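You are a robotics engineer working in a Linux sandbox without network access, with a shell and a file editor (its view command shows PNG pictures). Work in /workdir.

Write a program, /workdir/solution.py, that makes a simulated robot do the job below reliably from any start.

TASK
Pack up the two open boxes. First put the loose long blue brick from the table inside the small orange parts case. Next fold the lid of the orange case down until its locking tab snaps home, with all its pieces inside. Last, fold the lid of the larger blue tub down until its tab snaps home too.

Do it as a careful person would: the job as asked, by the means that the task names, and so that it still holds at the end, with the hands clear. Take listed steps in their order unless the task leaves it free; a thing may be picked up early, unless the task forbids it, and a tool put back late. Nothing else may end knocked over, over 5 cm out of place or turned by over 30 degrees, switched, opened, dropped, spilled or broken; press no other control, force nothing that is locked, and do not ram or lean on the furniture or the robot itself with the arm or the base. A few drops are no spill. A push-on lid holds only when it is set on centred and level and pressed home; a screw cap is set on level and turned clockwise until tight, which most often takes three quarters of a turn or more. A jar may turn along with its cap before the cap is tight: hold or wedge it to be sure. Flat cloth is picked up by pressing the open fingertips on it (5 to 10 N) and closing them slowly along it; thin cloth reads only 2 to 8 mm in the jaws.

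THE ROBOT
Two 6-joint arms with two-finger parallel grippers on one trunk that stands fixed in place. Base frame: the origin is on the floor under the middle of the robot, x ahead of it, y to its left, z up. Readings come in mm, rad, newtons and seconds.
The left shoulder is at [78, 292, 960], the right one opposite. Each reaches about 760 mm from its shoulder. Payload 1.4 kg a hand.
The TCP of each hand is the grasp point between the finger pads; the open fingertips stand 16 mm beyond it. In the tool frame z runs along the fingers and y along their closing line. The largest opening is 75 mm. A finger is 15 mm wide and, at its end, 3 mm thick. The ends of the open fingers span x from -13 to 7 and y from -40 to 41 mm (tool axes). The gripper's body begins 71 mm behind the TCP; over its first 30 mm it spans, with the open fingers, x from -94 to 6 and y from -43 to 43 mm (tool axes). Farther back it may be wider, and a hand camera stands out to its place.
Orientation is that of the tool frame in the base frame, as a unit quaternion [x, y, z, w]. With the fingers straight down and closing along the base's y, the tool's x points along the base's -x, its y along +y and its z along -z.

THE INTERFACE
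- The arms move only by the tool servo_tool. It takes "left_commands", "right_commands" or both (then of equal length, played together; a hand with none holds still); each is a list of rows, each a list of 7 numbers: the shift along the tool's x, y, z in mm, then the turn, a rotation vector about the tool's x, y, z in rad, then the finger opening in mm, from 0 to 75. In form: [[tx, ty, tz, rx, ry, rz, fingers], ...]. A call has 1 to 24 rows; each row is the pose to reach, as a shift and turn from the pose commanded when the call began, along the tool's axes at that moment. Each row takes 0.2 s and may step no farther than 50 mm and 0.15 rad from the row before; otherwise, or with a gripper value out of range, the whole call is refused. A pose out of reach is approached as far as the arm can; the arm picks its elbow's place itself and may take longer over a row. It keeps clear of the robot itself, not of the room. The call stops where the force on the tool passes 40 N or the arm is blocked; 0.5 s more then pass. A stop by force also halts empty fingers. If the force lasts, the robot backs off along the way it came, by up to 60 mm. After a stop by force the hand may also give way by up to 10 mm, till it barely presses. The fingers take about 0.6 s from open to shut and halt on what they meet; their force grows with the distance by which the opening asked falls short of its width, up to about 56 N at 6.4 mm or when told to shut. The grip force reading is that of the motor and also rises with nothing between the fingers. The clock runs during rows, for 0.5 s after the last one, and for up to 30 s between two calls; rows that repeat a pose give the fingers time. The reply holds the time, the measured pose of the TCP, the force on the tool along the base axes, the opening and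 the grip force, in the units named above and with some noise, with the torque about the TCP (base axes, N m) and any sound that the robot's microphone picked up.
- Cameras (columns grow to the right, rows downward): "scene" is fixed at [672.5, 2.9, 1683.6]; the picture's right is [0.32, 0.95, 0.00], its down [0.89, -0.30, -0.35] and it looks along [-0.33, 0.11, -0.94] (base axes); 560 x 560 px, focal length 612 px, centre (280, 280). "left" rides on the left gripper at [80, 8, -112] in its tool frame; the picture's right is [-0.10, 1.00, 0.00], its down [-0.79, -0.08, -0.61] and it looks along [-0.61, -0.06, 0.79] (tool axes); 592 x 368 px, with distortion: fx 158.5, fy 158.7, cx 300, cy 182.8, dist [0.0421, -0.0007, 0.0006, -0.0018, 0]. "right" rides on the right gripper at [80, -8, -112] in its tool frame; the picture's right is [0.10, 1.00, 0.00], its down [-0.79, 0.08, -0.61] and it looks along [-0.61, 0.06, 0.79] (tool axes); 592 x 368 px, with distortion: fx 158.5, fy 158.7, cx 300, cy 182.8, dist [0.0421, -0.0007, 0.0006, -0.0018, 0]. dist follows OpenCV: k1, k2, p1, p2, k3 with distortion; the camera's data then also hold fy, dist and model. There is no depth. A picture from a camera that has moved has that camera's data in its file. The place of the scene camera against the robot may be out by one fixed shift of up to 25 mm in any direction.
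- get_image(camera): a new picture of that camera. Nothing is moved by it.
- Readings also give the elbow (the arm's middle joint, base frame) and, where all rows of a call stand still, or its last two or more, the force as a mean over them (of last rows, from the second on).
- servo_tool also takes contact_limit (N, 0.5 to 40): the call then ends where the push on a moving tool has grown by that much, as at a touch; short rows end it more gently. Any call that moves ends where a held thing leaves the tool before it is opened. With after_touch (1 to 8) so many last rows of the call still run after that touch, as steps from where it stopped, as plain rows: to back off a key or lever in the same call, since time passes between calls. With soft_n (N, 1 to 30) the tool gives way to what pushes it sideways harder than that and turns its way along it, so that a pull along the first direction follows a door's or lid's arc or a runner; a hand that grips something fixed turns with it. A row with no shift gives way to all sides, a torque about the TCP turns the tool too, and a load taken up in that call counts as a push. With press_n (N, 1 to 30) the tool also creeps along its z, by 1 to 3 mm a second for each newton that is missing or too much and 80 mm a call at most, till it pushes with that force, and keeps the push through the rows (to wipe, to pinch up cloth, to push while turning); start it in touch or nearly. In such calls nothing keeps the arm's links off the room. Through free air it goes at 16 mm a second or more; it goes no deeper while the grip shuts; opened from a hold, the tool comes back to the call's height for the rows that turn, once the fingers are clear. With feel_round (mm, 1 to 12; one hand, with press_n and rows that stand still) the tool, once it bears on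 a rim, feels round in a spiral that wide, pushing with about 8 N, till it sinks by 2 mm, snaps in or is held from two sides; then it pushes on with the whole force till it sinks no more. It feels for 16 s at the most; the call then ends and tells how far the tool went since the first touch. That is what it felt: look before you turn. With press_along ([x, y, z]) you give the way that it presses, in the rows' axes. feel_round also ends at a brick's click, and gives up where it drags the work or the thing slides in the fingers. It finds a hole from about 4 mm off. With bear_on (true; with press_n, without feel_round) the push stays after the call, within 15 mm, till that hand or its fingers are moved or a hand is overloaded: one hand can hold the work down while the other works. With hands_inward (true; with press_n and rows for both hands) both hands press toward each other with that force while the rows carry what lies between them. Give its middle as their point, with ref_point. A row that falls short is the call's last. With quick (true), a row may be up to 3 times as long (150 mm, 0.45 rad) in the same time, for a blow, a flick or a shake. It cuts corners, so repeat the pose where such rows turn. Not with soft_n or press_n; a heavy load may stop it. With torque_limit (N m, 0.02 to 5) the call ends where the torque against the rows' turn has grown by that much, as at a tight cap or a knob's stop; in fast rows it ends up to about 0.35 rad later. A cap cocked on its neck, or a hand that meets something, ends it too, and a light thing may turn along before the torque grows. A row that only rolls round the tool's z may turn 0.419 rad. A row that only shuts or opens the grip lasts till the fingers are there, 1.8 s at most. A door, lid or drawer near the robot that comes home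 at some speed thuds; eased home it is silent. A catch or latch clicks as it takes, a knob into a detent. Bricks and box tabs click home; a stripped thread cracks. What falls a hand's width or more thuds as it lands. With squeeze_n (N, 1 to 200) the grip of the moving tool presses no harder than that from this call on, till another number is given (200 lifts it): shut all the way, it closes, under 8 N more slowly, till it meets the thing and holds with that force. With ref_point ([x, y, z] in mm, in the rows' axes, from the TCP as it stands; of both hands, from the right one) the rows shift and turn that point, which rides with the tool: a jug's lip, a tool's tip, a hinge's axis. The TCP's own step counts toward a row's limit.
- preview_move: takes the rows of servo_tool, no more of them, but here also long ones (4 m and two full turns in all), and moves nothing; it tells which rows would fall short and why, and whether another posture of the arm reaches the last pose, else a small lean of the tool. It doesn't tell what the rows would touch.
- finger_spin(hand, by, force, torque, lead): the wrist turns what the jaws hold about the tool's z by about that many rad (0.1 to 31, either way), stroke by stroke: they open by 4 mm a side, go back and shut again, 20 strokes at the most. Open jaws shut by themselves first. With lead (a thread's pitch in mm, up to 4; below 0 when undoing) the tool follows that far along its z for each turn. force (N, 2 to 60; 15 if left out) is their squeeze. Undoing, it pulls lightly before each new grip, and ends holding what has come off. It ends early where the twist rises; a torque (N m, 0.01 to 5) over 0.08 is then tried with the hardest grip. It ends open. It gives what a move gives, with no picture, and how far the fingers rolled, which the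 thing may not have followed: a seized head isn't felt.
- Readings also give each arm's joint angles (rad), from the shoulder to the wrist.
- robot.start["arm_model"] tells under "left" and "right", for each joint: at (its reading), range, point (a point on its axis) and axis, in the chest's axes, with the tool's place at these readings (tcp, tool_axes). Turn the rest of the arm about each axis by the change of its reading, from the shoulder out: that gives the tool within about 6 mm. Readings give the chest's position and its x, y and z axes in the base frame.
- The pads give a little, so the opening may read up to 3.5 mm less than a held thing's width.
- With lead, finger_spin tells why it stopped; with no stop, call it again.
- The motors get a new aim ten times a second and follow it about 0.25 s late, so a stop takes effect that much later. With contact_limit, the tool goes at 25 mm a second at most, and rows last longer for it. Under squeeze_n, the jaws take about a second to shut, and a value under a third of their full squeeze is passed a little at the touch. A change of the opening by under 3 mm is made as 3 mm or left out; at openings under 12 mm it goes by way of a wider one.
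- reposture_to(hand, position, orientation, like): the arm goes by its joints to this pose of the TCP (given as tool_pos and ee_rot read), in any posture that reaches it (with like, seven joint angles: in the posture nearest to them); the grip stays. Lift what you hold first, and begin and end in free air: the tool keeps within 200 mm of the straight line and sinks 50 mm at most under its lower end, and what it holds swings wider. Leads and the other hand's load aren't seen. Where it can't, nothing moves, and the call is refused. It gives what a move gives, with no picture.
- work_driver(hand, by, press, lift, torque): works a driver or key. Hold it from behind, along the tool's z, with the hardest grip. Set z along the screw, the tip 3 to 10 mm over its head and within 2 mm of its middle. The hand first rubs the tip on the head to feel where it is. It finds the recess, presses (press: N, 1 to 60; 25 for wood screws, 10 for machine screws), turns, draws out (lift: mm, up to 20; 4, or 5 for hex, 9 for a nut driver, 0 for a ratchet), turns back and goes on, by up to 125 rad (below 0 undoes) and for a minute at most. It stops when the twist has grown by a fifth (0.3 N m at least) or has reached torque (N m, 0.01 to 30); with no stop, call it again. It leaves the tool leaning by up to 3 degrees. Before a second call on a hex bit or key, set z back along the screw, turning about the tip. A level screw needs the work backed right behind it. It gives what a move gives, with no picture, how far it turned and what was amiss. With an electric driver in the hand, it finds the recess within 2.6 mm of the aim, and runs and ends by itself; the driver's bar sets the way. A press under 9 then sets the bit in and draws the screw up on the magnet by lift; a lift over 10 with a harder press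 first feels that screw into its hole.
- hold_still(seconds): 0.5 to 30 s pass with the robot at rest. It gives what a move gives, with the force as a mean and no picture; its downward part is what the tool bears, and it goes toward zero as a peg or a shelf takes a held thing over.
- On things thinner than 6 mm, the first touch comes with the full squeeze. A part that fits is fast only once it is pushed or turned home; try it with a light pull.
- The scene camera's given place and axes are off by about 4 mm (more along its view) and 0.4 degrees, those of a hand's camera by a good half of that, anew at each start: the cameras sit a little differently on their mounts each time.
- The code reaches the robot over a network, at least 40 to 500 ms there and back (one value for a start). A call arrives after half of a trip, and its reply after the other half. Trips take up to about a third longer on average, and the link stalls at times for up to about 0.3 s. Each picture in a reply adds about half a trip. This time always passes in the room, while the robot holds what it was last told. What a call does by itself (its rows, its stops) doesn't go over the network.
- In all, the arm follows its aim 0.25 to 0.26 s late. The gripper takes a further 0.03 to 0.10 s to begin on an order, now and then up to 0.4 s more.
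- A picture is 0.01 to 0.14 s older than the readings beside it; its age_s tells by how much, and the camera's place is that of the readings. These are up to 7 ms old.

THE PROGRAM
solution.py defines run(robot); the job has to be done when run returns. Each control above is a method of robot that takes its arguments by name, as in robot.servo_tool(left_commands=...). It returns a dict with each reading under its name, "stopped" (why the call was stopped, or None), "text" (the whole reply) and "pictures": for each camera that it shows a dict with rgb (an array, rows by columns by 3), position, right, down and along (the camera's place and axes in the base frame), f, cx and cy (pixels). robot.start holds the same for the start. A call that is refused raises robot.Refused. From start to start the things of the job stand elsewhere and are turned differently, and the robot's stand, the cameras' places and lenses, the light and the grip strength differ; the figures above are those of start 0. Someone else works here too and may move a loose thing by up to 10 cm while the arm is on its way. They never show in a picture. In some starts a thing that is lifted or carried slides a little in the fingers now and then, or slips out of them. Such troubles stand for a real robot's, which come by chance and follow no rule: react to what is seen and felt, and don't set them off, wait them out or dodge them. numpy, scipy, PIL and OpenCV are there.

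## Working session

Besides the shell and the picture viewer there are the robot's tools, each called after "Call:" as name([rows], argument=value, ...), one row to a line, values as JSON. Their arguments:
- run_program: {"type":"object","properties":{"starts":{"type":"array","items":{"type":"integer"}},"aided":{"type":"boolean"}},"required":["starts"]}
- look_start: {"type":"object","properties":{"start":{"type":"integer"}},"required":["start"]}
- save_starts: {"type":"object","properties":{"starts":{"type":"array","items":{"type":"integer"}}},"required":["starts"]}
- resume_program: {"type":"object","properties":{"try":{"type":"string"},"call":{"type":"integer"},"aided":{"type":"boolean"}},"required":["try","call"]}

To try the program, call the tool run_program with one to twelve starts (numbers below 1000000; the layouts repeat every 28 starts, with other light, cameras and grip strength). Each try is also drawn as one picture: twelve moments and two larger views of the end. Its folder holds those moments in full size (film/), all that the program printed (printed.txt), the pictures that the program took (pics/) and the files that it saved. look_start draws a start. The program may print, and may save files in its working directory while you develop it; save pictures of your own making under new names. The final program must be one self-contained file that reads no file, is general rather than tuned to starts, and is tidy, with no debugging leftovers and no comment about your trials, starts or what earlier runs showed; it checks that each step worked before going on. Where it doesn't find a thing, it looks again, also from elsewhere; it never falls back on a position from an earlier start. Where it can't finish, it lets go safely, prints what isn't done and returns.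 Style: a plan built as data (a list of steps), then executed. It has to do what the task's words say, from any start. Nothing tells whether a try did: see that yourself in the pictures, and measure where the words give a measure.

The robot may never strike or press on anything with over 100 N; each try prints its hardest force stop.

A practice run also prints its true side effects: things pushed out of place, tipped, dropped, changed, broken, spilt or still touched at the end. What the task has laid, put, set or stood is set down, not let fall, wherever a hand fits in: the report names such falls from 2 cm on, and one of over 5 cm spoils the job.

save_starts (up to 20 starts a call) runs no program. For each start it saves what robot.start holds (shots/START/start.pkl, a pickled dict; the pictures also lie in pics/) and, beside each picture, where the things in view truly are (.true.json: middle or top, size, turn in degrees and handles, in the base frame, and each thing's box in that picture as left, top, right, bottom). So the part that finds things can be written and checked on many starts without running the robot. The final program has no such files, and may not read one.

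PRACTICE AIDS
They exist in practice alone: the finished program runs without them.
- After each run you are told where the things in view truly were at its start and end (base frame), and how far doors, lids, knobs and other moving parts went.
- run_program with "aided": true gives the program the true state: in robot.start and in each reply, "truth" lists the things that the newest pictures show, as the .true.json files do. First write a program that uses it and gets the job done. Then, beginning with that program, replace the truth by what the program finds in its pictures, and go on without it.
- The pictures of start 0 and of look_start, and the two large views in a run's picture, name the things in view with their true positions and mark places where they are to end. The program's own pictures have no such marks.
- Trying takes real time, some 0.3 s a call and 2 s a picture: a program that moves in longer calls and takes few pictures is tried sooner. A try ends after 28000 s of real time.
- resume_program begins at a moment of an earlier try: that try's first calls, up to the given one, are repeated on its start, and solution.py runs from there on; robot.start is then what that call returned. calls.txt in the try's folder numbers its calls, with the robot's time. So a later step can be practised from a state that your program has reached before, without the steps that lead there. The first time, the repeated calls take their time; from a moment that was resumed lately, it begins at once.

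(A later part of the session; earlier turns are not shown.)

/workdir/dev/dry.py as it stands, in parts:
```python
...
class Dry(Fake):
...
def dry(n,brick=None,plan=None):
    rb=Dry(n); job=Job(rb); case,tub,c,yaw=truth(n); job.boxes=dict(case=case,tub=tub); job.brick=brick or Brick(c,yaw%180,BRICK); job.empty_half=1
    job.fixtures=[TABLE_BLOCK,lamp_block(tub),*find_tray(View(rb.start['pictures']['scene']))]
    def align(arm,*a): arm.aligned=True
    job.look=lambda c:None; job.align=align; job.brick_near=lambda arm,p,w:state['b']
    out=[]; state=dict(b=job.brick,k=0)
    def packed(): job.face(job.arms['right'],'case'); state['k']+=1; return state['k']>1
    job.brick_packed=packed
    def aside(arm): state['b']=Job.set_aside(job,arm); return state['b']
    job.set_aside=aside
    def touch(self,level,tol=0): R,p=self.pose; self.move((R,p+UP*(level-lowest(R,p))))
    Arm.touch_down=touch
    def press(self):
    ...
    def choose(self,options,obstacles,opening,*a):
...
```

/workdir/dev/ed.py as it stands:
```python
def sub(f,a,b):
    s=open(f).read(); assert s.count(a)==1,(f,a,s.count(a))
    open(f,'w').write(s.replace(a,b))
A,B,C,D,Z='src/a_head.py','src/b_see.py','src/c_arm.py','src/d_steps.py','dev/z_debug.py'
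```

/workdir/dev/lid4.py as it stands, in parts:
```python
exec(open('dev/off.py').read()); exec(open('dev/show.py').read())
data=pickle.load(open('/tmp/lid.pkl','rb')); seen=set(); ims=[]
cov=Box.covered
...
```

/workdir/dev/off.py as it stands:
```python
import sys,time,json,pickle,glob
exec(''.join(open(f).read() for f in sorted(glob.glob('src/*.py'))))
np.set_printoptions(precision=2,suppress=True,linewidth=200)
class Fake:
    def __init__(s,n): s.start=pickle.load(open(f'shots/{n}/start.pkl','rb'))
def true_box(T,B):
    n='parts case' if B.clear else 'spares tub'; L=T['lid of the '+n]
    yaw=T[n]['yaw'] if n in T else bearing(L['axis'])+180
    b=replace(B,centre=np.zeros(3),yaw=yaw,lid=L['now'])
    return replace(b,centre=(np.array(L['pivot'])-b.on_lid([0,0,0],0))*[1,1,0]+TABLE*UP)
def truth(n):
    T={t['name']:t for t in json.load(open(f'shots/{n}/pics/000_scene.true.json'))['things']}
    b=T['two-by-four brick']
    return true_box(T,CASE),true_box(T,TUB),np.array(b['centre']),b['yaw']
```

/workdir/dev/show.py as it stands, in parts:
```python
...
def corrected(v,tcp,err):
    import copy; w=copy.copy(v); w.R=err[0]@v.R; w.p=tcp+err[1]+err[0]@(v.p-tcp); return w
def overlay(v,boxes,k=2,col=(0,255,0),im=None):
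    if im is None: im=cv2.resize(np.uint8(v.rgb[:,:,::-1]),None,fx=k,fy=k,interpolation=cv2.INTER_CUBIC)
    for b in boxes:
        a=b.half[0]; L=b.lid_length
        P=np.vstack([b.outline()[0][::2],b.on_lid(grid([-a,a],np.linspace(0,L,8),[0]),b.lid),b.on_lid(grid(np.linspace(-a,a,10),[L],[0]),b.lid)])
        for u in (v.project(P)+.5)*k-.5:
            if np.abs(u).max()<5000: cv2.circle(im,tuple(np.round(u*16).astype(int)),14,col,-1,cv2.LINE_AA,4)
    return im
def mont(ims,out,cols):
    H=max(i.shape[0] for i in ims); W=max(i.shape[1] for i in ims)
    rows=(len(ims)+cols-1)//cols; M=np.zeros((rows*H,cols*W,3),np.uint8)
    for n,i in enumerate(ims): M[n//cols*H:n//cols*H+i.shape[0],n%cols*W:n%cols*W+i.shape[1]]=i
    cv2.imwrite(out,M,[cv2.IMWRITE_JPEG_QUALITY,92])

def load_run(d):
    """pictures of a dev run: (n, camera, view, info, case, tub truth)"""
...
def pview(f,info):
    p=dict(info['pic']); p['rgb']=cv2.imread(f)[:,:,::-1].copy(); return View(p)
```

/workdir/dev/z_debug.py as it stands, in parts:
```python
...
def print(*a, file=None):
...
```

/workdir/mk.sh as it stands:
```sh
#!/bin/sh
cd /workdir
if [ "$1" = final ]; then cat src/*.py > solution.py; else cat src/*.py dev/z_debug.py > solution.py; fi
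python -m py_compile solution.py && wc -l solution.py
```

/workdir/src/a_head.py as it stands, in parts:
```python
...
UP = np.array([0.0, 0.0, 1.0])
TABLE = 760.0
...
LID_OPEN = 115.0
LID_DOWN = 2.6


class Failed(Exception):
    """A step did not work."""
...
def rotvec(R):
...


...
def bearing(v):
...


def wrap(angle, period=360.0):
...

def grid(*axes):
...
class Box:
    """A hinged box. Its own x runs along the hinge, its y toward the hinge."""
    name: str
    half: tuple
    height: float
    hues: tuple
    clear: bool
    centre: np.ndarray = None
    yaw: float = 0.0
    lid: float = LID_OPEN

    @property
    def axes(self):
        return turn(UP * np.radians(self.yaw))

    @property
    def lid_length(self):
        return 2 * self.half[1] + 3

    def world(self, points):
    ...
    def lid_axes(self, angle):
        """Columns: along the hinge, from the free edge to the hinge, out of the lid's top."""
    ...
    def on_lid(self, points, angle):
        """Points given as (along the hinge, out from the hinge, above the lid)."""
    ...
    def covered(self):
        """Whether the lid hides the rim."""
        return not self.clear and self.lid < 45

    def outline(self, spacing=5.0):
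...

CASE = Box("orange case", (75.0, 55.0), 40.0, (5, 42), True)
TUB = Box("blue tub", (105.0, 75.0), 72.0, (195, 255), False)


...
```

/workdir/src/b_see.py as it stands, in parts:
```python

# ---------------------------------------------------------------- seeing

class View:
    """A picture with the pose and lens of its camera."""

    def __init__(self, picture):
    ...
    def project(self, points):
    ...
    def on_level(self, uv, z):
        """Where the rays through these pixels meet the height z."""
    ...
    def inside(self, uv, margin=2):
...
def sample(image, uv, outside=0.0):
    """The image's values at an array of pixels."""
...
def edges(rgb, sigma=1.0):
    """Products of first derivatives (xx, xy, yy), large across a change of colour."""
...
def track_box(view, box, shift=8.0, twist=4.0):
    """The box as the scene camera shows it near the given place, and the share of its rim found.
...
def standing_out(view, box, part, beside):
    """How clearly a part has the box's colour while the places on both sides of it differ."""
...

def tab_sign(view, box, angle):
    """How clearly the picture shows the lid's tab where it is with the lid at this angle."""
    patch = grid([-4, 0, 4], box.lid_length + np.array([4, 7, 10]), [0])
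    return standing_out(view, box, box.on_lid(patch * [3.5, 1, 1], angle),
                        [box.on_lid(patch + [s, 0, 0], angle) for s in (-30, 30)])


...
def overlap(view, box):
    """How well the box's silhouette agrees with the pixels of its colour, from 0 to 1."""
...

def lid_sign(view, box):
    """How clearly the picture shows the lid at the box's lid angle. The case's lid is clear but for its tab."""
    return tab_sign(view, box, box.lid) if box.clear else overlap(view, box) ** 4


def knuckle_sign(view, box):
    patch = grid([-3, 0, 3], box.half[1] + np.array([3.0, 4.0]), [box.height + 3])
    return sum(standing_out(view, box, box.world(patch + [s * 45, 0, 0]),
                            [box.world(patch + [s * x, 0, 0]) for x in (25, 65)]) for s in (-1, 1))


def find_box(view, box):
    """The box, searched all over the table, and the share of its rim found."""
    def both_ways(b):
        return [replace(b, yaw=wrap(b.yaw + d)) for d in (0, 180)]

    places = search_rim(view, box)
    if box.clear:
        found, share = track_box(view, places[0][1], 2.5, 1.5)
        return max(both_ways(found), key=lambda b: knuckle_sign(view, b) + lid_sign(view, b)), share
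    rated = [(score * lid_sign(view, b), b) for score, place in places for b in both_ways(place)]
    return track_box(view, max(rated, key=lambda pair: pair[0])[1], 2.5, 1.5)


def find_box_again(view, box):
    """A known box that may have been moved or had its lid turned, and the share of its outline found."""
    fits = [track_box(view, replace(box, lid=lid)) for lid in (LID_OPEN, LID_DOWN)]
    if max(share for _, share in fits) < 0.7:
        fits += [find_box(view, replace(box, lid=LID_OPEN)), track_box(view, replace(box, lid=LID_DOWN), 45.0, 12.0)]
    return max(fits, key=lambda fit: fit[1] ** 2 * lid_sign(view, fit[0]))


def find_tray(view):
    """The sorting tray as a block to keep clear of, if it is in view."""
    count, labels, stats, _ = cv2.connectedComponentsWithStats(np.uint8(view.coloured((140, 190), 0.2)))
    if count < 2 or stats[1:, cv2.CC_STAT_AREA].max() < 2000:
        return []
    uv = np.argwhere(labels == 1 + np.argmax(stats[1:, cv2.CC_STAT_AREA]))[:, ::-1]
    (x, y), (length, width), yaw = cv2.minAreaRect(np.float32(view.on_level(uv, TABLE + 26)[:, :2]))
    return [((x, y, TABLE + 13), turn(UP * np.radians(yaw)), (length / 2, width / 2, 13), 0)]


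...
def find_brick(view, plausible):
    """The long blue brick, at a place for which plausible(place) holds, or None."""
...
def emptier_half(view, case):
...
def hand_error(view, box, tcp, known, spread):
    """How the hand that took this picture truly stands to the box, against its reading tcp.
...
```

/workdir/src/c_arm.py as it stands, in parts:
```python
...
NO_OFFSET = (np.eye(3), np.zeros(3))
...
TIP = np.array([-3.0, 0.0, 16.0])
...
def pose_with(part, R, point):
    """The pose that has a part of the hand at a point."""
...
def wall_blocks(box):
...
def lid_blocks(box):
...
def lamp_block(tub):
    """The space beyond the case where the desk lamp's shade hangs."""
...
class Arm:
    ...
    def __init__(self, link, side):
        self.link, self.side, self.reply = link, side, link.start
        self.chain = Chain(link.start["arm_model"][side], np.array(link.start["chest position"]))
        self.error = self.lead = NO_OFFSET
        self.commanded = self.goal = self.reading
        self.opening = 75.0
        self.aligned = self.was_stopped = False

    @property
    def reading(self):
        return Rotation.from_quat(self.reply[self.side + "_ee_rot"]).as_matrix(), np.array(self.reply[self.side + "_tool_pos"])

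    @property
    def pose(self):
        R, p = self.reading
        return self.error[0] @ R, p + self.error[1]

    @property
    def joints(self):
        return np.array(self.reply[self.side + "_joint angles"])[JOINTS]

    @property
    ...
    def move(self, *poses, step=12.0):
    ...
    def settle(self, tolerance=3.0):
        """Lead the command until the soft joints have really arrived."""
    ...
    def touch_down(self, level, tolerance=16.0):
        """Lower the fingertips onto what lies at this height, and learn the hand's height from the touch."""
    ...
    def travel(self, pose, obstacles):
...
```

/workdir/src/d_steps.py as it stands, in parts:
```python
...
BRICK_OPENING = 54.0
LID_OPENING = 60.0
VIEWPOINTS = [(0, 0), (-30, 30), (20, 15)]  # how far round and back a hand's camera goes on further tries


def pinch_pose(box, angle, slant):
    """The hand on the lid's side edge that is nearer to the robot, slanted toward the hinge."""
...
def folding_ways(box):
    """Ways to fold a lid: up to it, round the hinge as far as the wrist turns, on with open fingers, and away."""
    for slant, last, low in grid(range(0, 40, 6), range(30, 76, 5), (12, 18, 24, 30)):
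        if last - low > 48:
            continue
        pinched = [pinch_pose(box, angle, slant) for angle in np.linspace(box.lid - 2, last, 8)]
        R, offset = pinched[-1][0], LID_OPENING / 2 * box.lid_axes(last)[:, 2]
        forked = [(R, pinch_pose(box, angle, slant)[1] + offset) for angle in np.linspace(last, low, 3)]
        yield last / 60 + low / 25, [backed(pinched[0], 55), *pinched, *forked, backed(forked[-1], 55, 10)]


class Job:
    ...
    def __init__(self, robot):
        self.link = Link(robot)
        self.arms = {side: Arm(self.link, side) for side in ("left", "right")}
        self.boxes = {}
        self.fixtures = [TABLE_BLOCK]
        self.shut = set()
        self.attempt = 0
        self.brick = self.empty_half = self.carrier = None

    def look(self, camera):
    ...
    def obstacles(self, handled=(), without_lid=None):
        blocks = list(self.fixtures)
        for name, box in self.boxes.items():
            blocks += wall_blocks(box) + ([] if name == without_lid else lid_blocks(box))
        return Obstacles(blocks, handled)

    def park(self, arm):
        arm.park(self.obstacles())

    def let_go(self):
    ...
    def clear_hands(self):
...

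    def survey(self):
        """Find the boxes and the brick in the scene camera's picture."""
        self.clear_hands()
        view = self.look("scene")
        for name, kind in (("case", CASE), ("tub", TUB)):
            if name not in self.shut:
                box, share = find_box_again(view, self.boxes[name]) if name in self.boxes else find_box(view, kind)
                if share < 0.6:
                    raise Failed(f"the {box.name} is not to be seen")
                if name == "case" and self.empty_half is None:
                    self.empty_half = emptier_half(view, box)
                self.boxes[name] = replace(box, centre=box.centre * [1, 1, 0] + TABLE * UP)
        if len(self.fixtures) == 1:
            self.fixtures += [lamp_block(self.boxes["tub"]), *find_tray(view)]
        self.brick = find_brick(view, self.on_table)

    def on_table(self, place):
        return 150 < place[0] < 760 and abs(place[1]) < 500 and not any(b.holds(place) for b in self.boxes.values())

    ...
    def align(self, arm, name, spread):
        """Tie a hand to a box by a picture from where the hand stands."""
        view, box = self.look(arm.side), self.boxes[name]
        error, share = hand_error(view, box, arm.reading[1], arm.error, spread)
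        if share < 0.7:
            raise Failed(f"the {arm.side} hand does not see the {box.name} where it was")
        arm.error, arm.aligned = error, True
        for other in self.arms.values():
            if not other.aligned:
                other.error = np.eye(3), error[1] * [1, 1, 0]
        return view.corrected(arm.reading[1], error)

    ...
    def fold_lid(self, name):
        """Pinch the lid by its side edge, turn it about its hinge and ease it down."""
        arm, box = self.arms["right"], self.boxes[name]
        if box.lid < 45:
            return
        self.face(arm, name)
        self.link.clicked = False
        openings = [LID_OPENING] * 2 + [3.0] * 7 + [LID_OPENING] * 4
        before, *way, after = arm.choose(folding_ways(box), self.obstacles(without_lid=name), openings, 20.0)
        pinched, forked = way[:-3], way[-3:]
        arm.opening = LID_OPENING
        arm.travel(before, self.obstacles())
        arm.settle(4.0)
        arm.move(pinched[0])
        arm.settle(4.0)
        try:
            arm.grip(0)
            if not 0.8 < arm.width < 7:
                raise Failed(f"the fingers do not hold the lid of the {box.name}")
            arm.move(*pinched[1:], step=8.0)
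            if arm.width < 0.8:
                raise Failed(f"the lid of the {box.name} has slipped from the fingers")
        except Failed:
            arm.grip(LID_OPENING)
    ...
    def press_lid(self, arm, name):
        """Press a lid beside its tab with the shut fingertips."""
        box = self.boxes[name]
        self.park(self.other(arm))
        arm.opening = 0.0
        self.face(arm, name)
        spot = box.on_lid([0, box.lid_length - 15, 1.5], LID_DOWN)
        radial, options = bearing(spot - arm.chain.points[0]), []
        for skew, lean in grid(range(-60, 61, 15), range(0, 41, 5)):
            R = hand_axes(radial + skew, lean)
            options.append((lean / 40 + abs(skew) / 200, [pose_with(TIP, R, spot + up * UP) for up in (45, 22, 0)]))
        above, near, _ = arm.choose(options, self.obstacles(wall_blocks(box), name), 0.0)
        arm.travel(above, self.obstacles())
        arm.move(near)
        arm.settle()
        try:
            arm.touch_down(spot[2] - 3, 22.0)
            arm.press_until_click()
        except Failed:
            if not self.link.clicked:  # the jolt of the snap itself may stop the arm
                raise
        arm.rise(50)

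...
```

View /workdir/v/l.jpg

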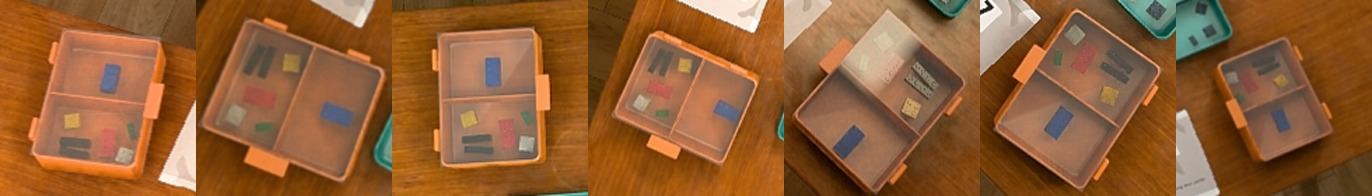

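```bash
cd /workdir; python - <<'EOF'
exec(open('dev/ed.py').read())
sub(A,'''    lid: float = LID_OPEN
''','''    lid: float = LID_OPEN
    bare: np.ndarray = None  # how pale a clear-lidded box looks while it is open
''')
sub(A,'''        return not self.clear and self.lid < 45
''','''        return self.down and not self.clear
''')
sub(A,'''    @property
    def covered(self):''','''    @property
    def down(self):
        return self.lid < LID_AJAR

    @property
    def covered(self):''')
sub(A,'''LID_DOWN = 2.6
''','''LID_AJAR = 45.0
LID_DOWN = 2.6
''')
sub(B,'''def tab_sign(view, box, angle):
    """How clearly the picture shows the lid's tab where it is with the lid at this angle."""
    patch = grid([-4, 0, 4], box.lid_length + np.array([4, 7, 10]), [0])
    return standing_out(view, box, box.on_lid(patch * [3.5, 1, 1], angle),
                        [box.on_lid(patch + [s, 0, 0], angle) for s in (-30, 30)])
''','''def tab_sign(view, box):
    """How clearly the picture shows the lid's tab in its place."""
    patch = grid([-4, 0, 4], box.lid_length + np.array([4, 7, 10]), [0])
    return standing_out(view, box, box.on_lid(patch * [3.5, 1, 1], box.lid),
                        [box.on_lid(patch + [s, 0, 0], box.lid) for s in (-30, 30)])


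def paleness(view, case):
    """How pale the case looks in each strip. Its clear lid pales what it covers."""
    red, _, blue = sample(view.rgb, view.project(case.world(grid(np.arange(-66, 67, 3), STRIPS, [case.height])))).T
    return np.percentile(np.log((blue + 15) / (red + 15)).reshape(-1, len(STRIPS)), 35, axis=0)


def veil_sign(view, case):
    """How well the strips that have grown pale agree with those that lie behind the lid."""
    edge = view.project(case.on_lid([0, case.lid_length, 0], case.lid))
    reach = (view.on_level(edge, case.centre[2] + case.height)[0] - case.centre) @ case.axes[:, 1]
    return np.clip((paleness(view, case) - case.bare) / 0.22 - 1, -1, 1)[STRIPS > reach].sum()
''')
sub(B,'''# ---------------------------------------------------------------- seeing
''','''# ---------------------------------------------------------------- seeing

STRIPS = np.arange(48.0, -49.0, -8.0)  # across the case, from its hinge to its front

''')
sub(B,'''def lid_sign(view, box):
    """How clearly the picture shows the lid at the box's lid angle. The case's lid is clear but for its tab."""
    return tab_sign(view, box, box.lid) if box.clear else overlap(view, box) ** 4
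''','''def with_lid_as_seen(view, box):
    """The box with its lid at the angle that the picture shows."""
    def sign(b):
        return tab_sign(view, b) + veil_sign(view, b) / 6 + 0.1 * (b.lid == LID_OPEN) if b.clear else overlap(view, b)

    return max((replace(box, lid=lid) for lid in (LID_DOWN, *np.arange(LID_OPEN, LID_AJAR, -4))), key=sign)
''')
sub(B,'''knuckle_sign(view, b) + lid_sign(view, b)), share
    rated = [(score * lid_sign(view, b), b)''','''knuckle_sign(view, b) + tab_sign(view, b)), share
    rated = [(score * overlap(view, b) ** 4, b)''')
s=open(B).read(); i=s.index('def find_box_again'); j=s.index('def find_tray')
open(B,'w').write(s[:i]+'''def find_box_again(view, box):
    """A known box that may have been moved or had its lid turned, and the share of its outline found."""
    def rating(fit):
        return fit[1] * (1 if box.clear else overlap(view, fit[0]) ** 2)

    states = [replace(box, lid=lid) for lid in (LID_OPEN, LID_DOWN)[:1 if box.clear else 2]]
    fits = [track_box(view, state, 12.0, 5.0) for state in states]
    if max(share for _, share in fits) < 0.75:
        fits += [track_box(view, state, 45.0, 12.0) for state in states]
        anew, share = find_box(view, states[0])
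        fits.append((replace(anew, yaw=box.yaw + wrap(anew.yaw - box.yaw, 180)), share))
    return max(((with_lid_as_seen(view, found), share) for found, share in fits), key=rating)


'''+s[j:])
EOF
cat > dev/lid5.py <<'EOF'
exec(open('dev/off.py').read()); exec(open('dev/show.py').read())
data=pickle.load(open('/tmp/lid.pkl','rb')); seen=set(); ref={}; n=0; t0=time.time()
for x in data:
    b=Box(**x['true']); d=x['f'].split('/')[1]; k=x['k']
    if (d,k,round(b.lid/8)) in seen or (len(sys.argv)>1 and k!=sys.argv[1]): continue
    seen.add((d,k,round(b.lid/8))); v=pview(x['f'],x['info'])
    if (d,k) not in ref: ref[d,k]=replace(b,centre=b.centre*[1,1,0]+TABLE*UP,bare=paleness(v,b))
    bb,share=find_box_again(v,ref[d,k]); e=np.linalg.norm(v.project(bb.centre+b.height*UP)-v.project(b.centre+b.height*UP)); n+=1
    if share<0.8 or e>2.5 or abs(max(bb.lid,45)-max(b.lid,45))>6 or abs(wrap(bb.yaw-b.yaw))>2.5: print(d,k,f'lid {b.lid:.0f}->{bb.lid:.0f} share {share:.2f} {e:.1f}px {wrap(bb.yaw-b.yaw):.1f}')
print(n,time.time()-t0)
EOF
python dev/lid5.py case > /tmp/o1 & python dev/lid5.py tub > /tmp/o2; wait; cat /tmp/o1 /tmp/o2
```

```text
007_start10 case lid 115->83 share 1.00 0.0px -0.0
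007_start8 case lid 115->83 share 1.00 0.0px -0.0
009_start14 case lid 92->107 share 1.00 0.9px 0.5
009_start14 case lid 59->51 share 0.97 1.0px 0.1
009_start19 case lid 97->83 share 1.00 0.3px -0.3
009_start20 case lid 76->107 share 0.98 0.1px 0.2
51 64.94923210144043
005_start4 tub lid 73->3 share 0.80 6.1px 0.6
005_start4 tub lid 52->3 share 0.81 1.7px 0.2
005_start4 tub lid 30->3 share 0.85 6.1px 0.3
006_start0 tub lid 2->103 share 0.93 1.5px 0.7
006_start17 tub lid 3->103 share 0.93 2.4px -0.4
007_start10 tub lid 115->115 share 0.96 2.5px 0.4
009_start11 tub lid 99->3 share 1.00 2.7px 0.7
009_start12 tub lid 87->87 share 0.76 0.6px 0.9
009_start14 tub lid 88->3 share 0.94 5.7px 0.6
009_start19 tub lid 95->95 share 0.71 0.7px 0.3
009_start19 tub lid 3->103 share 0.91 2.3px -0.5
009_start20 tub lid 87->87 share 0.68 0.1px -0.6
009_start20 tub lid 3->103 share 0.95 1.4px -0.5
43 122.28016257286072
```

```bash
cd /workdir; cat > dev/lid6.py <<'EOF'
exec(open('dev/off.py').read()); exec(open('dev/show.py').read())
data=pickle.load(open('/tmp/lid.pkl','rb')); seen=set(); ims=[]; ref={}
for x in data:
    b=Box(**x['true']); d=x['f'].split('/')[1]; k=x['k']
    if (d,k,round(b.lid/8)) in seen or k!='tub': continue
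    seen.add((d,k,round(b.lid/8))); v=pview(x['f'],x['info'])
    dn=replace(b,lid=LID_DOWN)
    uv=v.project(dn.on_lid(grid(np.arange(-96,97,2.),np.arange(12,146,2.),[1]),LID_DOWN)); uv=uv[v.inside(uv)]
    e=edges(v.rgb); g=np.sqrt(sample(e[...,0]+e[...,2],uv)); 
    if b.lid>114: ref[d]=np.percentile(g,95); 
    if b.lid>114 and len(ref)%3: continue
    print(d[2:],f'{b.lid:4.0f} tab {tab_sign(v,dn):.2f} own {tab_sign(v,b):.2f} ov {overlap(v,dn):.2f} {overlap(v,b):.2f} grad',*[f'{q:.3f}' for q in np.percentile(g,[50,90,95,98])],f'ref {ref[d]:.3f}')
    if b.lid<114 and ('009' in d or 20<b.lid): ims.append(cv2.getRectSubPix(np.uint8(v.rgb[:,:,::-1]),(170,170),tuple(map(float,v.project(b.centre+70*UP)))))
mont(ims,'v/l.jpg',8)
EOF
python dev/lid6.py
```

```text
5_start4   94 tab 0.00 own 0.88 ov 0.56 0.75 grad 0.012 0.135 0.335 0.424 ref 0.333
5_start4   73 tab 0.00 own 0.54 ov 0.72 0.71 grad 0.018 0.145 0.323 0.488 ref 0.333
5_start4   52 tab 0.00 own 0.88 ov 0.90 0.89 grad 0.012 0.113 0.238 0.462 ref 0.333
5_start4   30 tab 0.00 own 2.11 ov 0.95 0.94 grad 0.008 0.017 0.107 0.301 ref 0.333
5_start4    3 tab 1.41 own 1.41 ov 0.72 0.72 grad 0.006 0.010 0.011 0.013 ref 0.333
6_start0    2 tab 0.91 own 0.91 ov 0.94 0.94 grad 0.006 0.012 0.014 0.016 ref 0.299
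6_start13  115 tab 0.00 own 1.40 ov 0.63 0.97 grad 0.018 0.110 0.290 0.476 ref 0.290
6_start15    3 tab 1.38 own 1.38 ov 0.91 0.91 grad 0.004 0.009 0.011 0.013 ref 0.341
6_start17    3 tab 1.75 own 1.75 ov 0.92 0.92 grad 0.011 0.017 0.020 0.022 ref 0.284
6_start2  115 tab 0.00 own 1.32 ov 0.65 0.96 grad 0.022 0.122 0.255 0.379 ref 0.255
6_start2    3 tab 2.17 own 2.17 ov 0.93 0.93 grad 0.005 0.007 0.008 0.009 ref 0.255
6_start26    3 tab 1.77 own 1.77 ov 0.91 0.91 grad 0.004 0.006 0.007 0.008 ref 0.321
7_start10  115 tab 0.00 own 0.59 ov 0.76 0.94 grad 0.026 0.179 0.276 0.390 ref 0.276
7_start6  115 tab 0.00 own 0.85 ov 0.58 0.94 grad 0.009 0.096 0.281 0.366 ref 0.281
7_start9  115 tab 0.00 own 0.50 ov 0.77 0.94 grad 0.027 0.169 0.289 0.395 ref 0.289
9_start11   99 tab 0.00 own 0.21 ov 0.94 0.95 grad 0.024 0.133 0.238 0.406 ref 0.224
9_start11    3 tab 1.33 own 1.33 ov 0.94 0.94 grad 0.005 0.010 0.012 0.014 ref 0.224
9_start12   87 tab 0.00 own 0.32 ov 0.90 0.93 grad 0.027 0.214 0.344 0.436 ref 0.302
9_start12    3 tab 1.97 own 1.97 ov 0.92 0.92 grad 0.006 0.010 0.011 0.013 ref 0.302
9_start14  115 tab 0.00 own 0.89 ov 0.69 0.96 grad 0.018 0.115 0.247 0.387 ref 0.247
9_start14   88 tab 0.00 own 0.26 ov 0.90 0.94 grad 0.021 0.147 0.271 0.394 ref 0.247
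9_start14    3 tab 1.52 own 1.52 ov 0.96 0.96 grad 0.004 0.006 0.007 0.008 ref 0.247
9_start16   99 tab 0.00 own 1.19 ov 0.67 0.94 grad 0.012 0.092 0.294 0.366 ref 0.295
9_start16    3 tab 1.89 own 1.89 ov 0.93 0.93 grad 0.004 0.007 0.008 0.009 ref 0.295
9_start19   95 tab 0.00 own 0.36 ov 0.87 0.93 grad 0.031 0.220 0.305 0.419 ref 0.257
9_start19    3 tab 1.45 own 1.45 ov 0.92 0.92 grad 0.006 0.010 0.012 0.013 ref 0.257
9_start20  115 tab 0.00 own 0.64 ov 0.79 0.96 grad 0.029 0.143 0.295 0.447 ref 0.295
9_start20   87 tab 0.00 own 0.07 ov 0.88 0.94 grad 0.033 0.213 0.313 0.435 ref 0.295
9_start20    3 tab 1.59 own 1.59 ov 0.93 0.93 grad 0.012 0.020 0.022 0.025 ref 0.295
```

View /workdir/v/l.jpg

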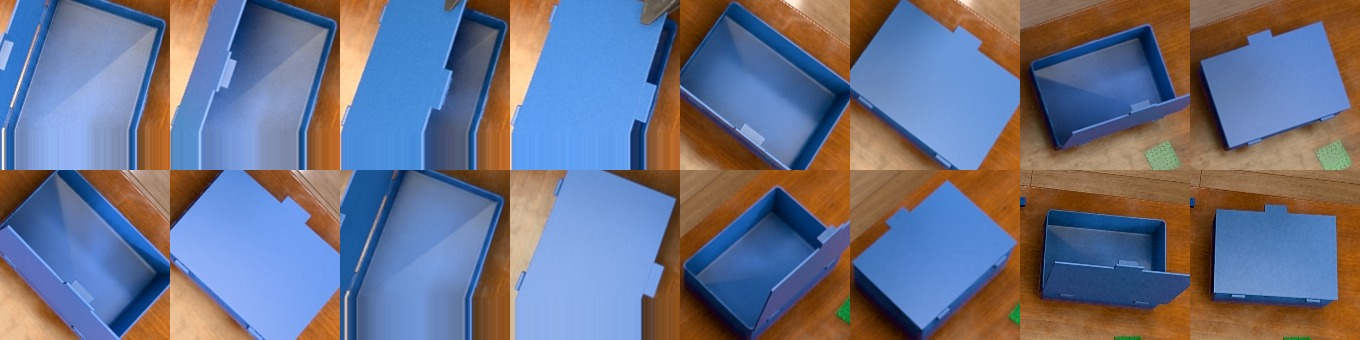

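```bash
cd /workdir; python - <<'EOF'
exec(open('dev/ed.py').read())
s=open(B).read(); i=s.index('def with_lid_as_seen'); j=s.index('def knuckle_sign')
open(B,'w').write(s[:i]+'''def looks_plain(view, tub):
    """Whether the tub's top is one plain face, with none of the edges of its inside."""
    a, change = tub.half[0] - 10, edges(view.rgb)
    uv = view.project(tub.on_lid(grid(np.arange(-a, a + 1, 2), np.arange(13, tub.lid_length - 9, 2), [1]), LID_DOWN))
    seen = uv[view.inside(uv)]
    return len(seen) > 100 and np.percentile(sample(change[..., 0] + change[..., 2], seen), 93) < 0.05 ** 2


def with_lid_as_seen(view, box):
    """The box with its lid at the angle that the picture shows."""
    down, *raised = (replace(box, lid=lid) for lid in (LID_DOWN, *np.arange(LID_OPEN, LID_AJAR, -4)))
    if box.clear:
        return max([down, *raised], key=lambda b: tab_sign(view, b) + veil_sign(view, b) / 4 + 0.3 * (b.lid == box.lid))
    return down if looks_plain(view, box) else max(raised, key=lambda b: overlap(view, b) + 0.03 * tab_sign(view, b))


'''+s[j:])
s=open(B).read(); i=s.index('def find_box_again'); j=s.index('def find_tray')
open(B,'w').write(s[:i]+'''def find_box_again(view, box):
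    """A known box that may have been moved or had its lid turned, and the share of its outline found."""
    def rating(fit):
        return fit[1] * (1 if box.clear else overlap(view, fit[0]) ** 2)

    states = [box] if box.clear else [replace(box, lid=lid) for lid in (LID_OPEN, LID_DOWN)]
    fits = [track_box(view, state, 12.0, 5.0) for state in states]
    if max(share for _, share in fits) < 0.75:
        fits += [track_box(view, state, 45.0, 12.0) for state in states]
        anew, share = find_box(view, replace(box, lid=LID_OPEN))
        fits.append((replace(anew, yaw=box.yaw + wrap(anew.yaw - box.yaw, 180)), share))
    return max(((with_lid_as_seen(view, found), share) for found, share in fits), key=rating)


'''+s[j:])
EOF
python dev/lid5.py case > /tmp/o1 & python dev/lid5.py tub > /tmp/o2; wait; cat /tmp/o1 /tmp/o2
```

```text
007_start10 case lid 115->83 share 1.00 0.0px -0.0
009_start11 case lid 67->115 share 0.98 0.9px 0.1
009_start14 case lid 92->107 share 1.00 0.9px 0.5
009_start19 case lid 97->83 share 1.00 0.3px -0.3
009_start20 case lid 76->107 share 0.98 0.1px 0.2
51 61.216721534729004
005_start4 tub lid 73->63 share 0.80 6.1px 0.6
005_start4 tub lid 30->3 share 0.85 6.1px 0.3
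007_start10 tub lid 115->115 share 0.96 2.5px 0.4
009_start12 tub lid 87->87 share 0.76 0.6px 0.9
009_start14 tub lid 88->87 share 0.94 5.7px 0.6
009_start19 tub lid 95->91 share 0.71 0.7px 0.3
009_start20 tub lid 87->87 share 0.68 0.1px -0.6
43 130.39259362220764
```

```bash
cd /workdir; cat > dev/lid7.py <<'EOF'
exec(open('dev/off.py').read()); exec(open('dev/show.py').read())
np.set_printoptions(precision=1)
ims=[]
for d in sorted(glob.glob('runs/00[67]_*')):
    done=set()
    for f,cam,info,tb,T in load_run(d):
        if 'snap_lid' not in info['where'] or cam=='scene' or cam in done or 'fold' in info['where']: continue
        k='case' if cam=='right' else 'tub'
        if tb[k].lid>5: continue
        done.add(cam); v=pview(f,info); b=Box(**info['boxes'][k]); o=[]; P=[]
        for c in ((False,True) if b.clear else (True,)):
            Box.covered=property(lambda s:c)
            e,share=hand_error(v,b,info['reading'][1],info['error'],(0.04,10.0))
            w=v.corrected(info['reading'][1],e); spot=b.on_lid([0,b.lid_length-15,1.5],LID_DOWN)
            P.append(e[0].T@(spot-info['reading'][1]-e[1])); o.append(f'{share:.2f} {np.degrees(rotvec(e[0]))} {e[1]}')
        if b.clear: print(d[5:],*o,P[1]-P[0],sep=' | ')
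        if share<0.8: ims.append(cv2.resize(overlay(w,[b],1),None,fx=.75,fy=.75,interpolation=cv2.INTER_AREA))
mont(ims[:6],'v/l.jpg',3)
EOF
python dev/lid7.py
```

```text
006_start0 | 0.88 [-1.9  5.7 -5.9] [ -4.   -8.9 -11.6] | 0.68 [-5.2  7.  -5.7] [ -3.9 -12.6   6.6] | [  3.6  11.1 -13.9]
006_start13 | 0.92 [-2.7  3.6  2.3] [-13.1 -10.9  -9.7] | 0.90 [-0.9  3.9  1.4] [ -7.9  -7.1 -13.7] | [-6.  -6.3  1.7]
006_start15 | 0.93 [0.9 0.1 3.1] [  0.9 -14.    3.8] | 0.99 [-0.5 -0.1  3.9] [ 3.3 -8.9  4.7] | [-2.8 -3.3 -0.8]
006_start17 | 0.71 [-1.1  1.  -1.4] [-8.5 -0.7  8.5] | 0.61 [ 0.7 -0.6 -3. ] [-1.7  2.  -0.3] | [-10.6  -6.    7.1]
006_start2 | 0.97 [-1.4  2.3  2.5] [ -0.3 -17.4  -5.5] | 0.92 [-1.8  2.5  1.8] [  0.3 -16.   -2. ] | [-0.5 -0.6 -3.4]
006_start26 | 0.88 [-1.3 -2.4  5.1] [ -3.2 -10.8   6.5] | 0.81 [ 1.  -3.1  3.7] [ 0.9 -7.4  2.4] | [-7.6 -6.6  1. ]
007_start1 | 0.98 [ 0.5  2.2 -1.4] [-6.6 -5.  -2.4] | 0.90 [ 1.7  4.  -1.3] [-2.7 -5.8 -0.8] | [-0.4 -1.4 -2.8]
007_start10 | 0.92 [ 2.4  3.5 -3.5] [-13.9   6.9  -3.8] | 0.88 [ 4.2  3.8 -4.5] [-8.1 10.  -7.6] | [-6.3 -6.4  1.8]
007_start3 | 0.93 [-3.6  1.7  1.8] [  8.7  10.  -12.2] | 0.91 [-2.3  3.3  1.6] [ 15.2  10.9 -12. ] | [-3.9 -3.  -1.5]
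007_start5 | 0.96 [ 0.9 -0.9 -1.6] [-8.8  3.7  3.8] | 0.95 [ 1.6 -0.1 -2.1] [-3.6  4.3  0.3] | [-4.1 -1.8  3. ]
007_start6 | 0.98 [ 0.  -1.5 -0.1] [-3.8 -7.6  4.4] | 0.78 [-1.3 -3.1  0.3] [ 0.5 -8.3  4.3] | [-7.3  2.7 -1.9]
007_start7 | 0.89 [ 0.5  5.4 -0.5] [ -5.4  -4.3 -11.8] | 0.80 [ 2.1  7.1 -0.7] [  1.9  -3.5 -12.7] | [-4.7 -3.4 -0.9]
007_start8 | 0.79 [ 1.3 -1.5 -0.5] [ -2.  -13.7  19.5] | 0.66 [ 2.9 -3.2 -3.6] [-0.6 -2.7 14.9] | [ -6.9 -13.2   3.3]
007_start9 | 0.93 [-1.   3.8 -0.2] [-4.  -9.  -7.3] | 0.98 [-0.3  5.5 -0.6] [ 1.9 -7.5 -6.6] | [-2.8 -2.7 -1.5]
```

View /workdir/v/l.jpg

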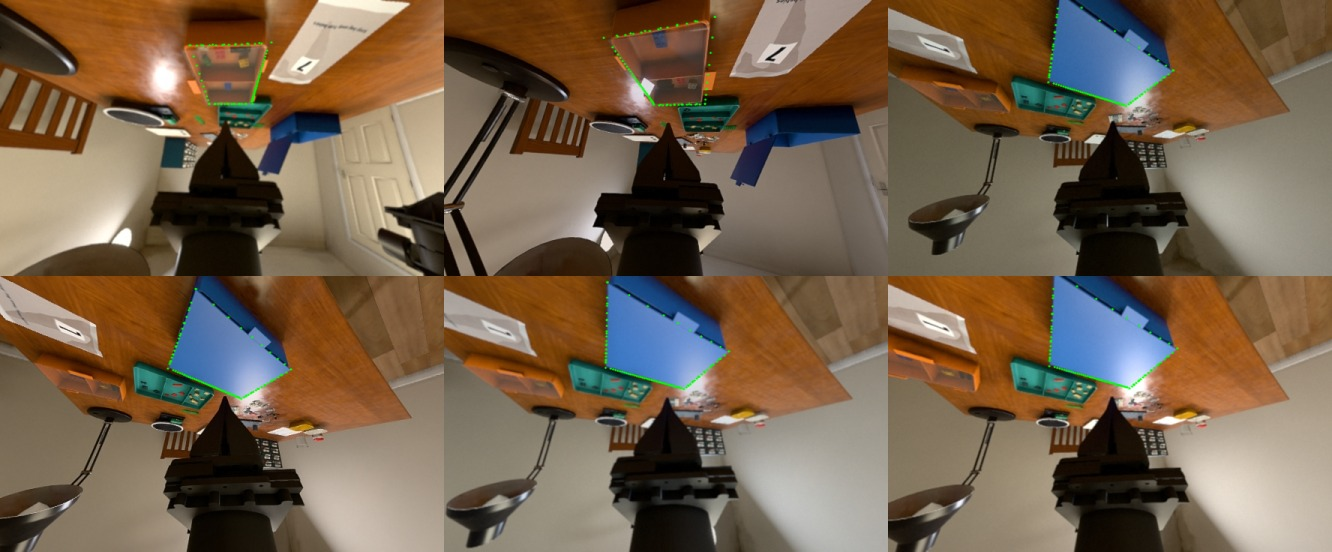

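```bash
cd /workdir; python - <<'EOF'
exec(open('dev/ed.py').read())
sub(B,'''def find_box_again(view, box):
    """A known box that may have been moved or had its lid turned, and the share of its outline found."""''','''def find_box_again(view, box, lid_known):
    """A known box that may have been moved or had its lid turned, and the share of its outline found."""''')
sub(B,'''    states = [box] if box.clear else [replace''','''    states = [box] if box.clear or lid_known else [replace''')
sub(B,'''        fits.append((replace(anew, yaw=box.yaw + wrap(anew.yaw - box.yaw, 180)), share))
    return max(((with_lid_as_seen(view, found), share) for found, share in fits), key=rating)''','''        fits.append((replace(box, centre=anew.centre, yaw=box.yaw + wrap(anew.yaw - box.yaw, 180)), share - 0.1))
    return max(((found if lid_known else with_lid_as_seen(view, found), share) for found, share in fits), key=rating)''')
sub(B,''' + 0.3 * (b.lid == box.lid))''',''' + 0.15 * (b.lid == box.lid))''')
sub(D,'''LID_OPENING = 60.0
''','''LID_OPENING = 60.0
FORK_OPENING = 40.0
''')
sub(D,'LID_OPENING / 2 * box.lid_axes(last)','FORK_OPENING / 2 * box.lid_axes(last)')
sub(D,'''        if last - low > 48:
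            continue
        pinched = [pinch_pose(box, angle, slant) for angle in np.linspace(box.lid - 2, last, 8)]''','''        if last - low > 48 or last > box.lid:
            continue
        pinched = [pinch_pose(box, angle, slant) for angle in np.linspace(box.lid - 2, last, 8)]''')
sub(D,'''        self.shut = set()
''','''        self.handled, self.shut = set(), set()
''')
sub(D,'''            blocks += wall_blocks(box) + ([] if name == without_lid else lid_blocks(box))
''','''            blocks += wall_blocks(box)
            if name != without_lid:
                blocks += lid_blocks(box)
                if box.down and name not in self.shut:  # until it is latched, the lid may stand ajar
                    blocks += lid_blocks(replace(box, lid=28.0))
''')
s=open(D).read(); i=s.index('    def survey('); j=s.index('    def on_table')
open(D,'w').write(s[:i]+'''    def look_over(self):
        """The scene camera's picture with the arms out of its way."""
        self.clear_hands()
        return self.look("scene")

    def locate(self, view, name):
        if name in self.boxes:
            box, share = find_box_again(view, self.boxes[name], name not in self.handled)
        else:
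            box, share = find_box(view, BOXES[name])
        if share < (0.45 if box.down else 0.6):
            raise Failed(f"the {box.name} is not to be seen")
        if box.clear and box.bare is None:
            box, self.empty_half = replace(box, bare=paleness(view, box)), emptier_half(view, box)
        self.boxes[name] = replace(box, centre=box.centre * [1, 1, 0] + TABLE * UP)

    def survey(self):
        """Find the boxes and the brick in the scene camera's picture."""
        view = self.look_over()
        for name in BOXES:
            if name not in self.shut:
                self.locate(view, name)
        if len(self.fixtures) == 1:
            self.fixtures += [lamp_block(self.boxes["tub"]), *find_tray(view)]
        self.brick = find_brick(view, self.on_table)

'''+s[j:])
sub(A,'''CASE = Box("orange case", (75.0, 55.0), 40.0, (5, 42), True)
TUB = Box("blue tub", (105.0, 75.0), 72.0, (195, 255), False)
''','''BOXES = {"case": Box("orange case", (75.0, 55.0), 40.0, (5, 42), True),
         "tub": Box("blue tub", (105.0, 75.0), 72.0, (195, 255), False)}
''')
sub('dev/off.py',"class Fake:","CASE,TUB=BOXES.values()\nclass Fake:")
sub(D,'''        if share < 0.7:
            raise Failed(f"the {arm.side} hand''','''        if share < (0.6 if box.down else 0.7):
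            raise Failed(f"the {arm.side} hand''')
sub(D,'''        if box.lid < 45:
            return
''','''        if box.down:
            return
''')
sub(D,'[3.0] * 7 + [LID_OPENING] * 4','[3.0] * 7 + [FORK_OPENING] * 4')
sub(D,'''        arm.settle(4.0)
        arm.move(pinched[0])
''','''        arm.settle(4.0)
        self.handled.add(name)
        arm.move(pinched[0])
''')
sub(D,'''        arm.opening = LID_OPENING
        arm.move(*forked, step=8.0)
        arm.lead = NO_OFFSET
        arm.move(after)
''','''        arm.opening = FORK_OPENING
        arm.move(*forked, step=8.0)
        arm.lead = NO_OFFSET
        arm.move(after)
        self.locate(self.look_over(), name)
        if not self.boxes[name].down:
            raise Failed(f"the lid of the {box.name} has not come down")
''')
sub(D,'''        spot = box.on_lid([0, box.lid_length - 15, 1.5], LID_DOWN)
        radial, options = bearing(spot - arm.chain.points[0]), []''','''        arc = [box.on_lid([0, box.lid_length - 15, 1.5], angle) for angle in (38, 25, 12, 1)]
        radial, options = bearing(arc[-1] - arm.chain.points[0]), []''')
sub(D,'''[pose_with(TIP, R, spot + up * UP) for up in (45, 22, 0)]))
        above, near, _ = arm.choose(options, self.obstacles(wall_blocks(box), name), 0.0)
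        arm.travel(above, self.obstacles())
        arm.move(near)
''','''[pose_with(TIP, R, point) for point in arc]))
        above, *nearer, _ = arm.choose(options, self.obstacles(wall_blocks(box), name), 0.0)
        arm.travel(above, self.obstacles())
        arm.move(*nearer)
''')
sub(D,'arm.touch_down(spot[2] - 3, 22.0)','arm.touch_down(arc[-1][2], 22.0)')
sub('dev/dry.py',"job.look=lambda c:None;","job.look=lambda c:None; job.locate=lambda v,n:None;")
sub('dev/lid5.py',"find_box_again(v,ref[d,k])","find_box_again(v,ref[d,k],False)")
EOF
./mk.sh; python dev/dry.py $(seq 0 13) > /tmp/o1 & python dev/dry.py $(seq 14 27) > /tmp/o2; wait; cat /tmp/o1 /tmp/o2 | sed 's/peerr([^)]*) graspr([^)]*) //; s/cpu[0-9]* //'
```

```text
1284 solution.py
0 128s placer(48,30 g10) fold(30,18 g20 s0.5) pressr(-0,30 g25) F40 fold(30,12 g19) pressl(5,15 g77) F40
1 121s placer(53,20 g19) fold(60,12 g16 s0.4) pressr(18,20 g44 s0.1) F40 fold(30,12 g19) pressl(1,20 g77) F40
2 115s placer(55,20 g19) fold(60,12 g16 s0.5) pressr(23,20 g44) F40 fold(30,12 g19) pressl(5,15 g77) F40
3 115s placer(45,20 g13) fold(65,18 g25 s0.4) pressr(20,20 g26) F40 fold(30,12 g19) pressl(5,15 g77) F40
4 119s placer(56,20 g19) fold(60,12 g16 s0.3) pressr(17,20 g44) F40 fold(30,12 g19) pressl(1,20 g77) F40
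5 118s placer(33,20 g12) fold(65,18 g25 s0.9) pressr(16,15 g42) F40 fold(30,12 g19) pressl(0,20 g77) F40
6 129s placer(60,25 g14 s0.1) !route19 fold(60,12 g17 s0.6) pressr(9,30 g24) F40 fold(30,12 g19) pressl(1,20 g77) F40
7 115s placer(45,20 g14) fold(65,18 g25 s0.4) pressr(20,20 g27) F40 fold(30,12 g19) pressl(5,15 g77) F40
8 114s placer(45,25 g14) fold(55,12 g16 s0.4) pressr(16,25 g30) F40 fold(30,12 g19) pressl(0,20 g77) F40
9 115s placer(45,25 g13) fold(55,12 g16 s0.4) pressr(16,25 g30) F40 fold(30,12 g19) pressl(1,20 g77) F40
10 112s placer(45,25 g11) fold(60,12 g16 s0.3) pressr(8,25 g28) F40 fold(30,12 g19) pressl(-8,20 g77) F40
11 123s placer(44,20 g19) fold(60,12 g16 s0.5) pressr(23,20 g44) F40 fold(30,12 g19) pressl(5,15 g77) F40
12 132s placer(44,25 g14) fold(30,18 g20 s0.9) pressr(10,25 g22) F40 fold(30,12 g19) pressl(0,20 g77) F40
13 117s placer(45,20 g13) fold(65,18 g25 s0.4) pressr(20,20 g26) F40 fold(30,12 g19) pressl(5,15 g77) F40
14 134s placer(39,30 g10 s0.2) fold(30,18 g20 s0.3) pressr(-5,30 g23) F40 fold(30,12 g19) pressl(1,20 g77) F40
15 123s placer(44,40 g7 s0.2) !route16 fold(55,12 g16 s0.1) pressr(-10,35 g31) F40 fold(30,12 g18) pressl(-3,25 g76 s0.1) F40
16 113s placer(45,20 g12) fold(70,24 g33 s0.6) pressr(20,10 g28 s0.1) F40 fold(30,12 g19) pressl(5,15 g77) F40
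17 118s placer(45,25 g13) fold(55,12 g16 s0.4) pressr(15,25 g29) F40 fold(30,12 g19) pressl(1,20 g77) F40
18 126s placer(56,25 g14) fold(40,18 g23 s0.9) pressr(1,25 g29) F40 fold(30,12 g19) pressl(5,15 g77) F40
19 129s placer(41,30 g10 s0.1) fold(40,18 g23 s0.5) pressr(-11,30 g28) F40 fold(30,12 g19) pressl(-8,20 g77) F40
20 112s placer(45,25 g11) fold(60,12 g16 s0.3) pressr(8,25 g28) F40 fold(30,12 g19) pressl(-8,20 g77) F40
21 127s placer(35,25 g14) fold(30,18 g20 s0.6) pressr(-6,25 g24) F40 fold(30,12 g19) pressl(1,20 g77) F40
22 114s placer(45,25 g13) fold(55,12 g16 s0.4) pressr(16,25 g30) F40 fold(30,12 g19) pressl(1,20 g77) F40
23 114s placer(45,25 g13) fold(55,12 g16 s0.4) pressr(16,25 g29) F40 fold(30,12 g19) pressl(1,20 g77) F40
24 121s placer(45,25 g11) fold(60,12 g16 s0.3) pressr(8,25 g28) F40 fold(30,12 g19) pressl(-8,20 g77) F40
25 112s placer(45,25 g11) fold(60,12 g16 s0.3) pressr(8,25 g28) F40 fold(30,12 g19) pressl(-8,20 g77) F40
26 114s placer(45,20 g17) fold(65,18 g25 s0.9) pressr(26,15 g29) F40 fold(30,12 g18) pressl(10,10 g77) F40
27 114s placer(48,25 g15) fold(55,12 g16 s0.2) pressr(13,30 g44) F40 fold(30,12 g18) pressl(-3,25 g76 s0.1) F40
```

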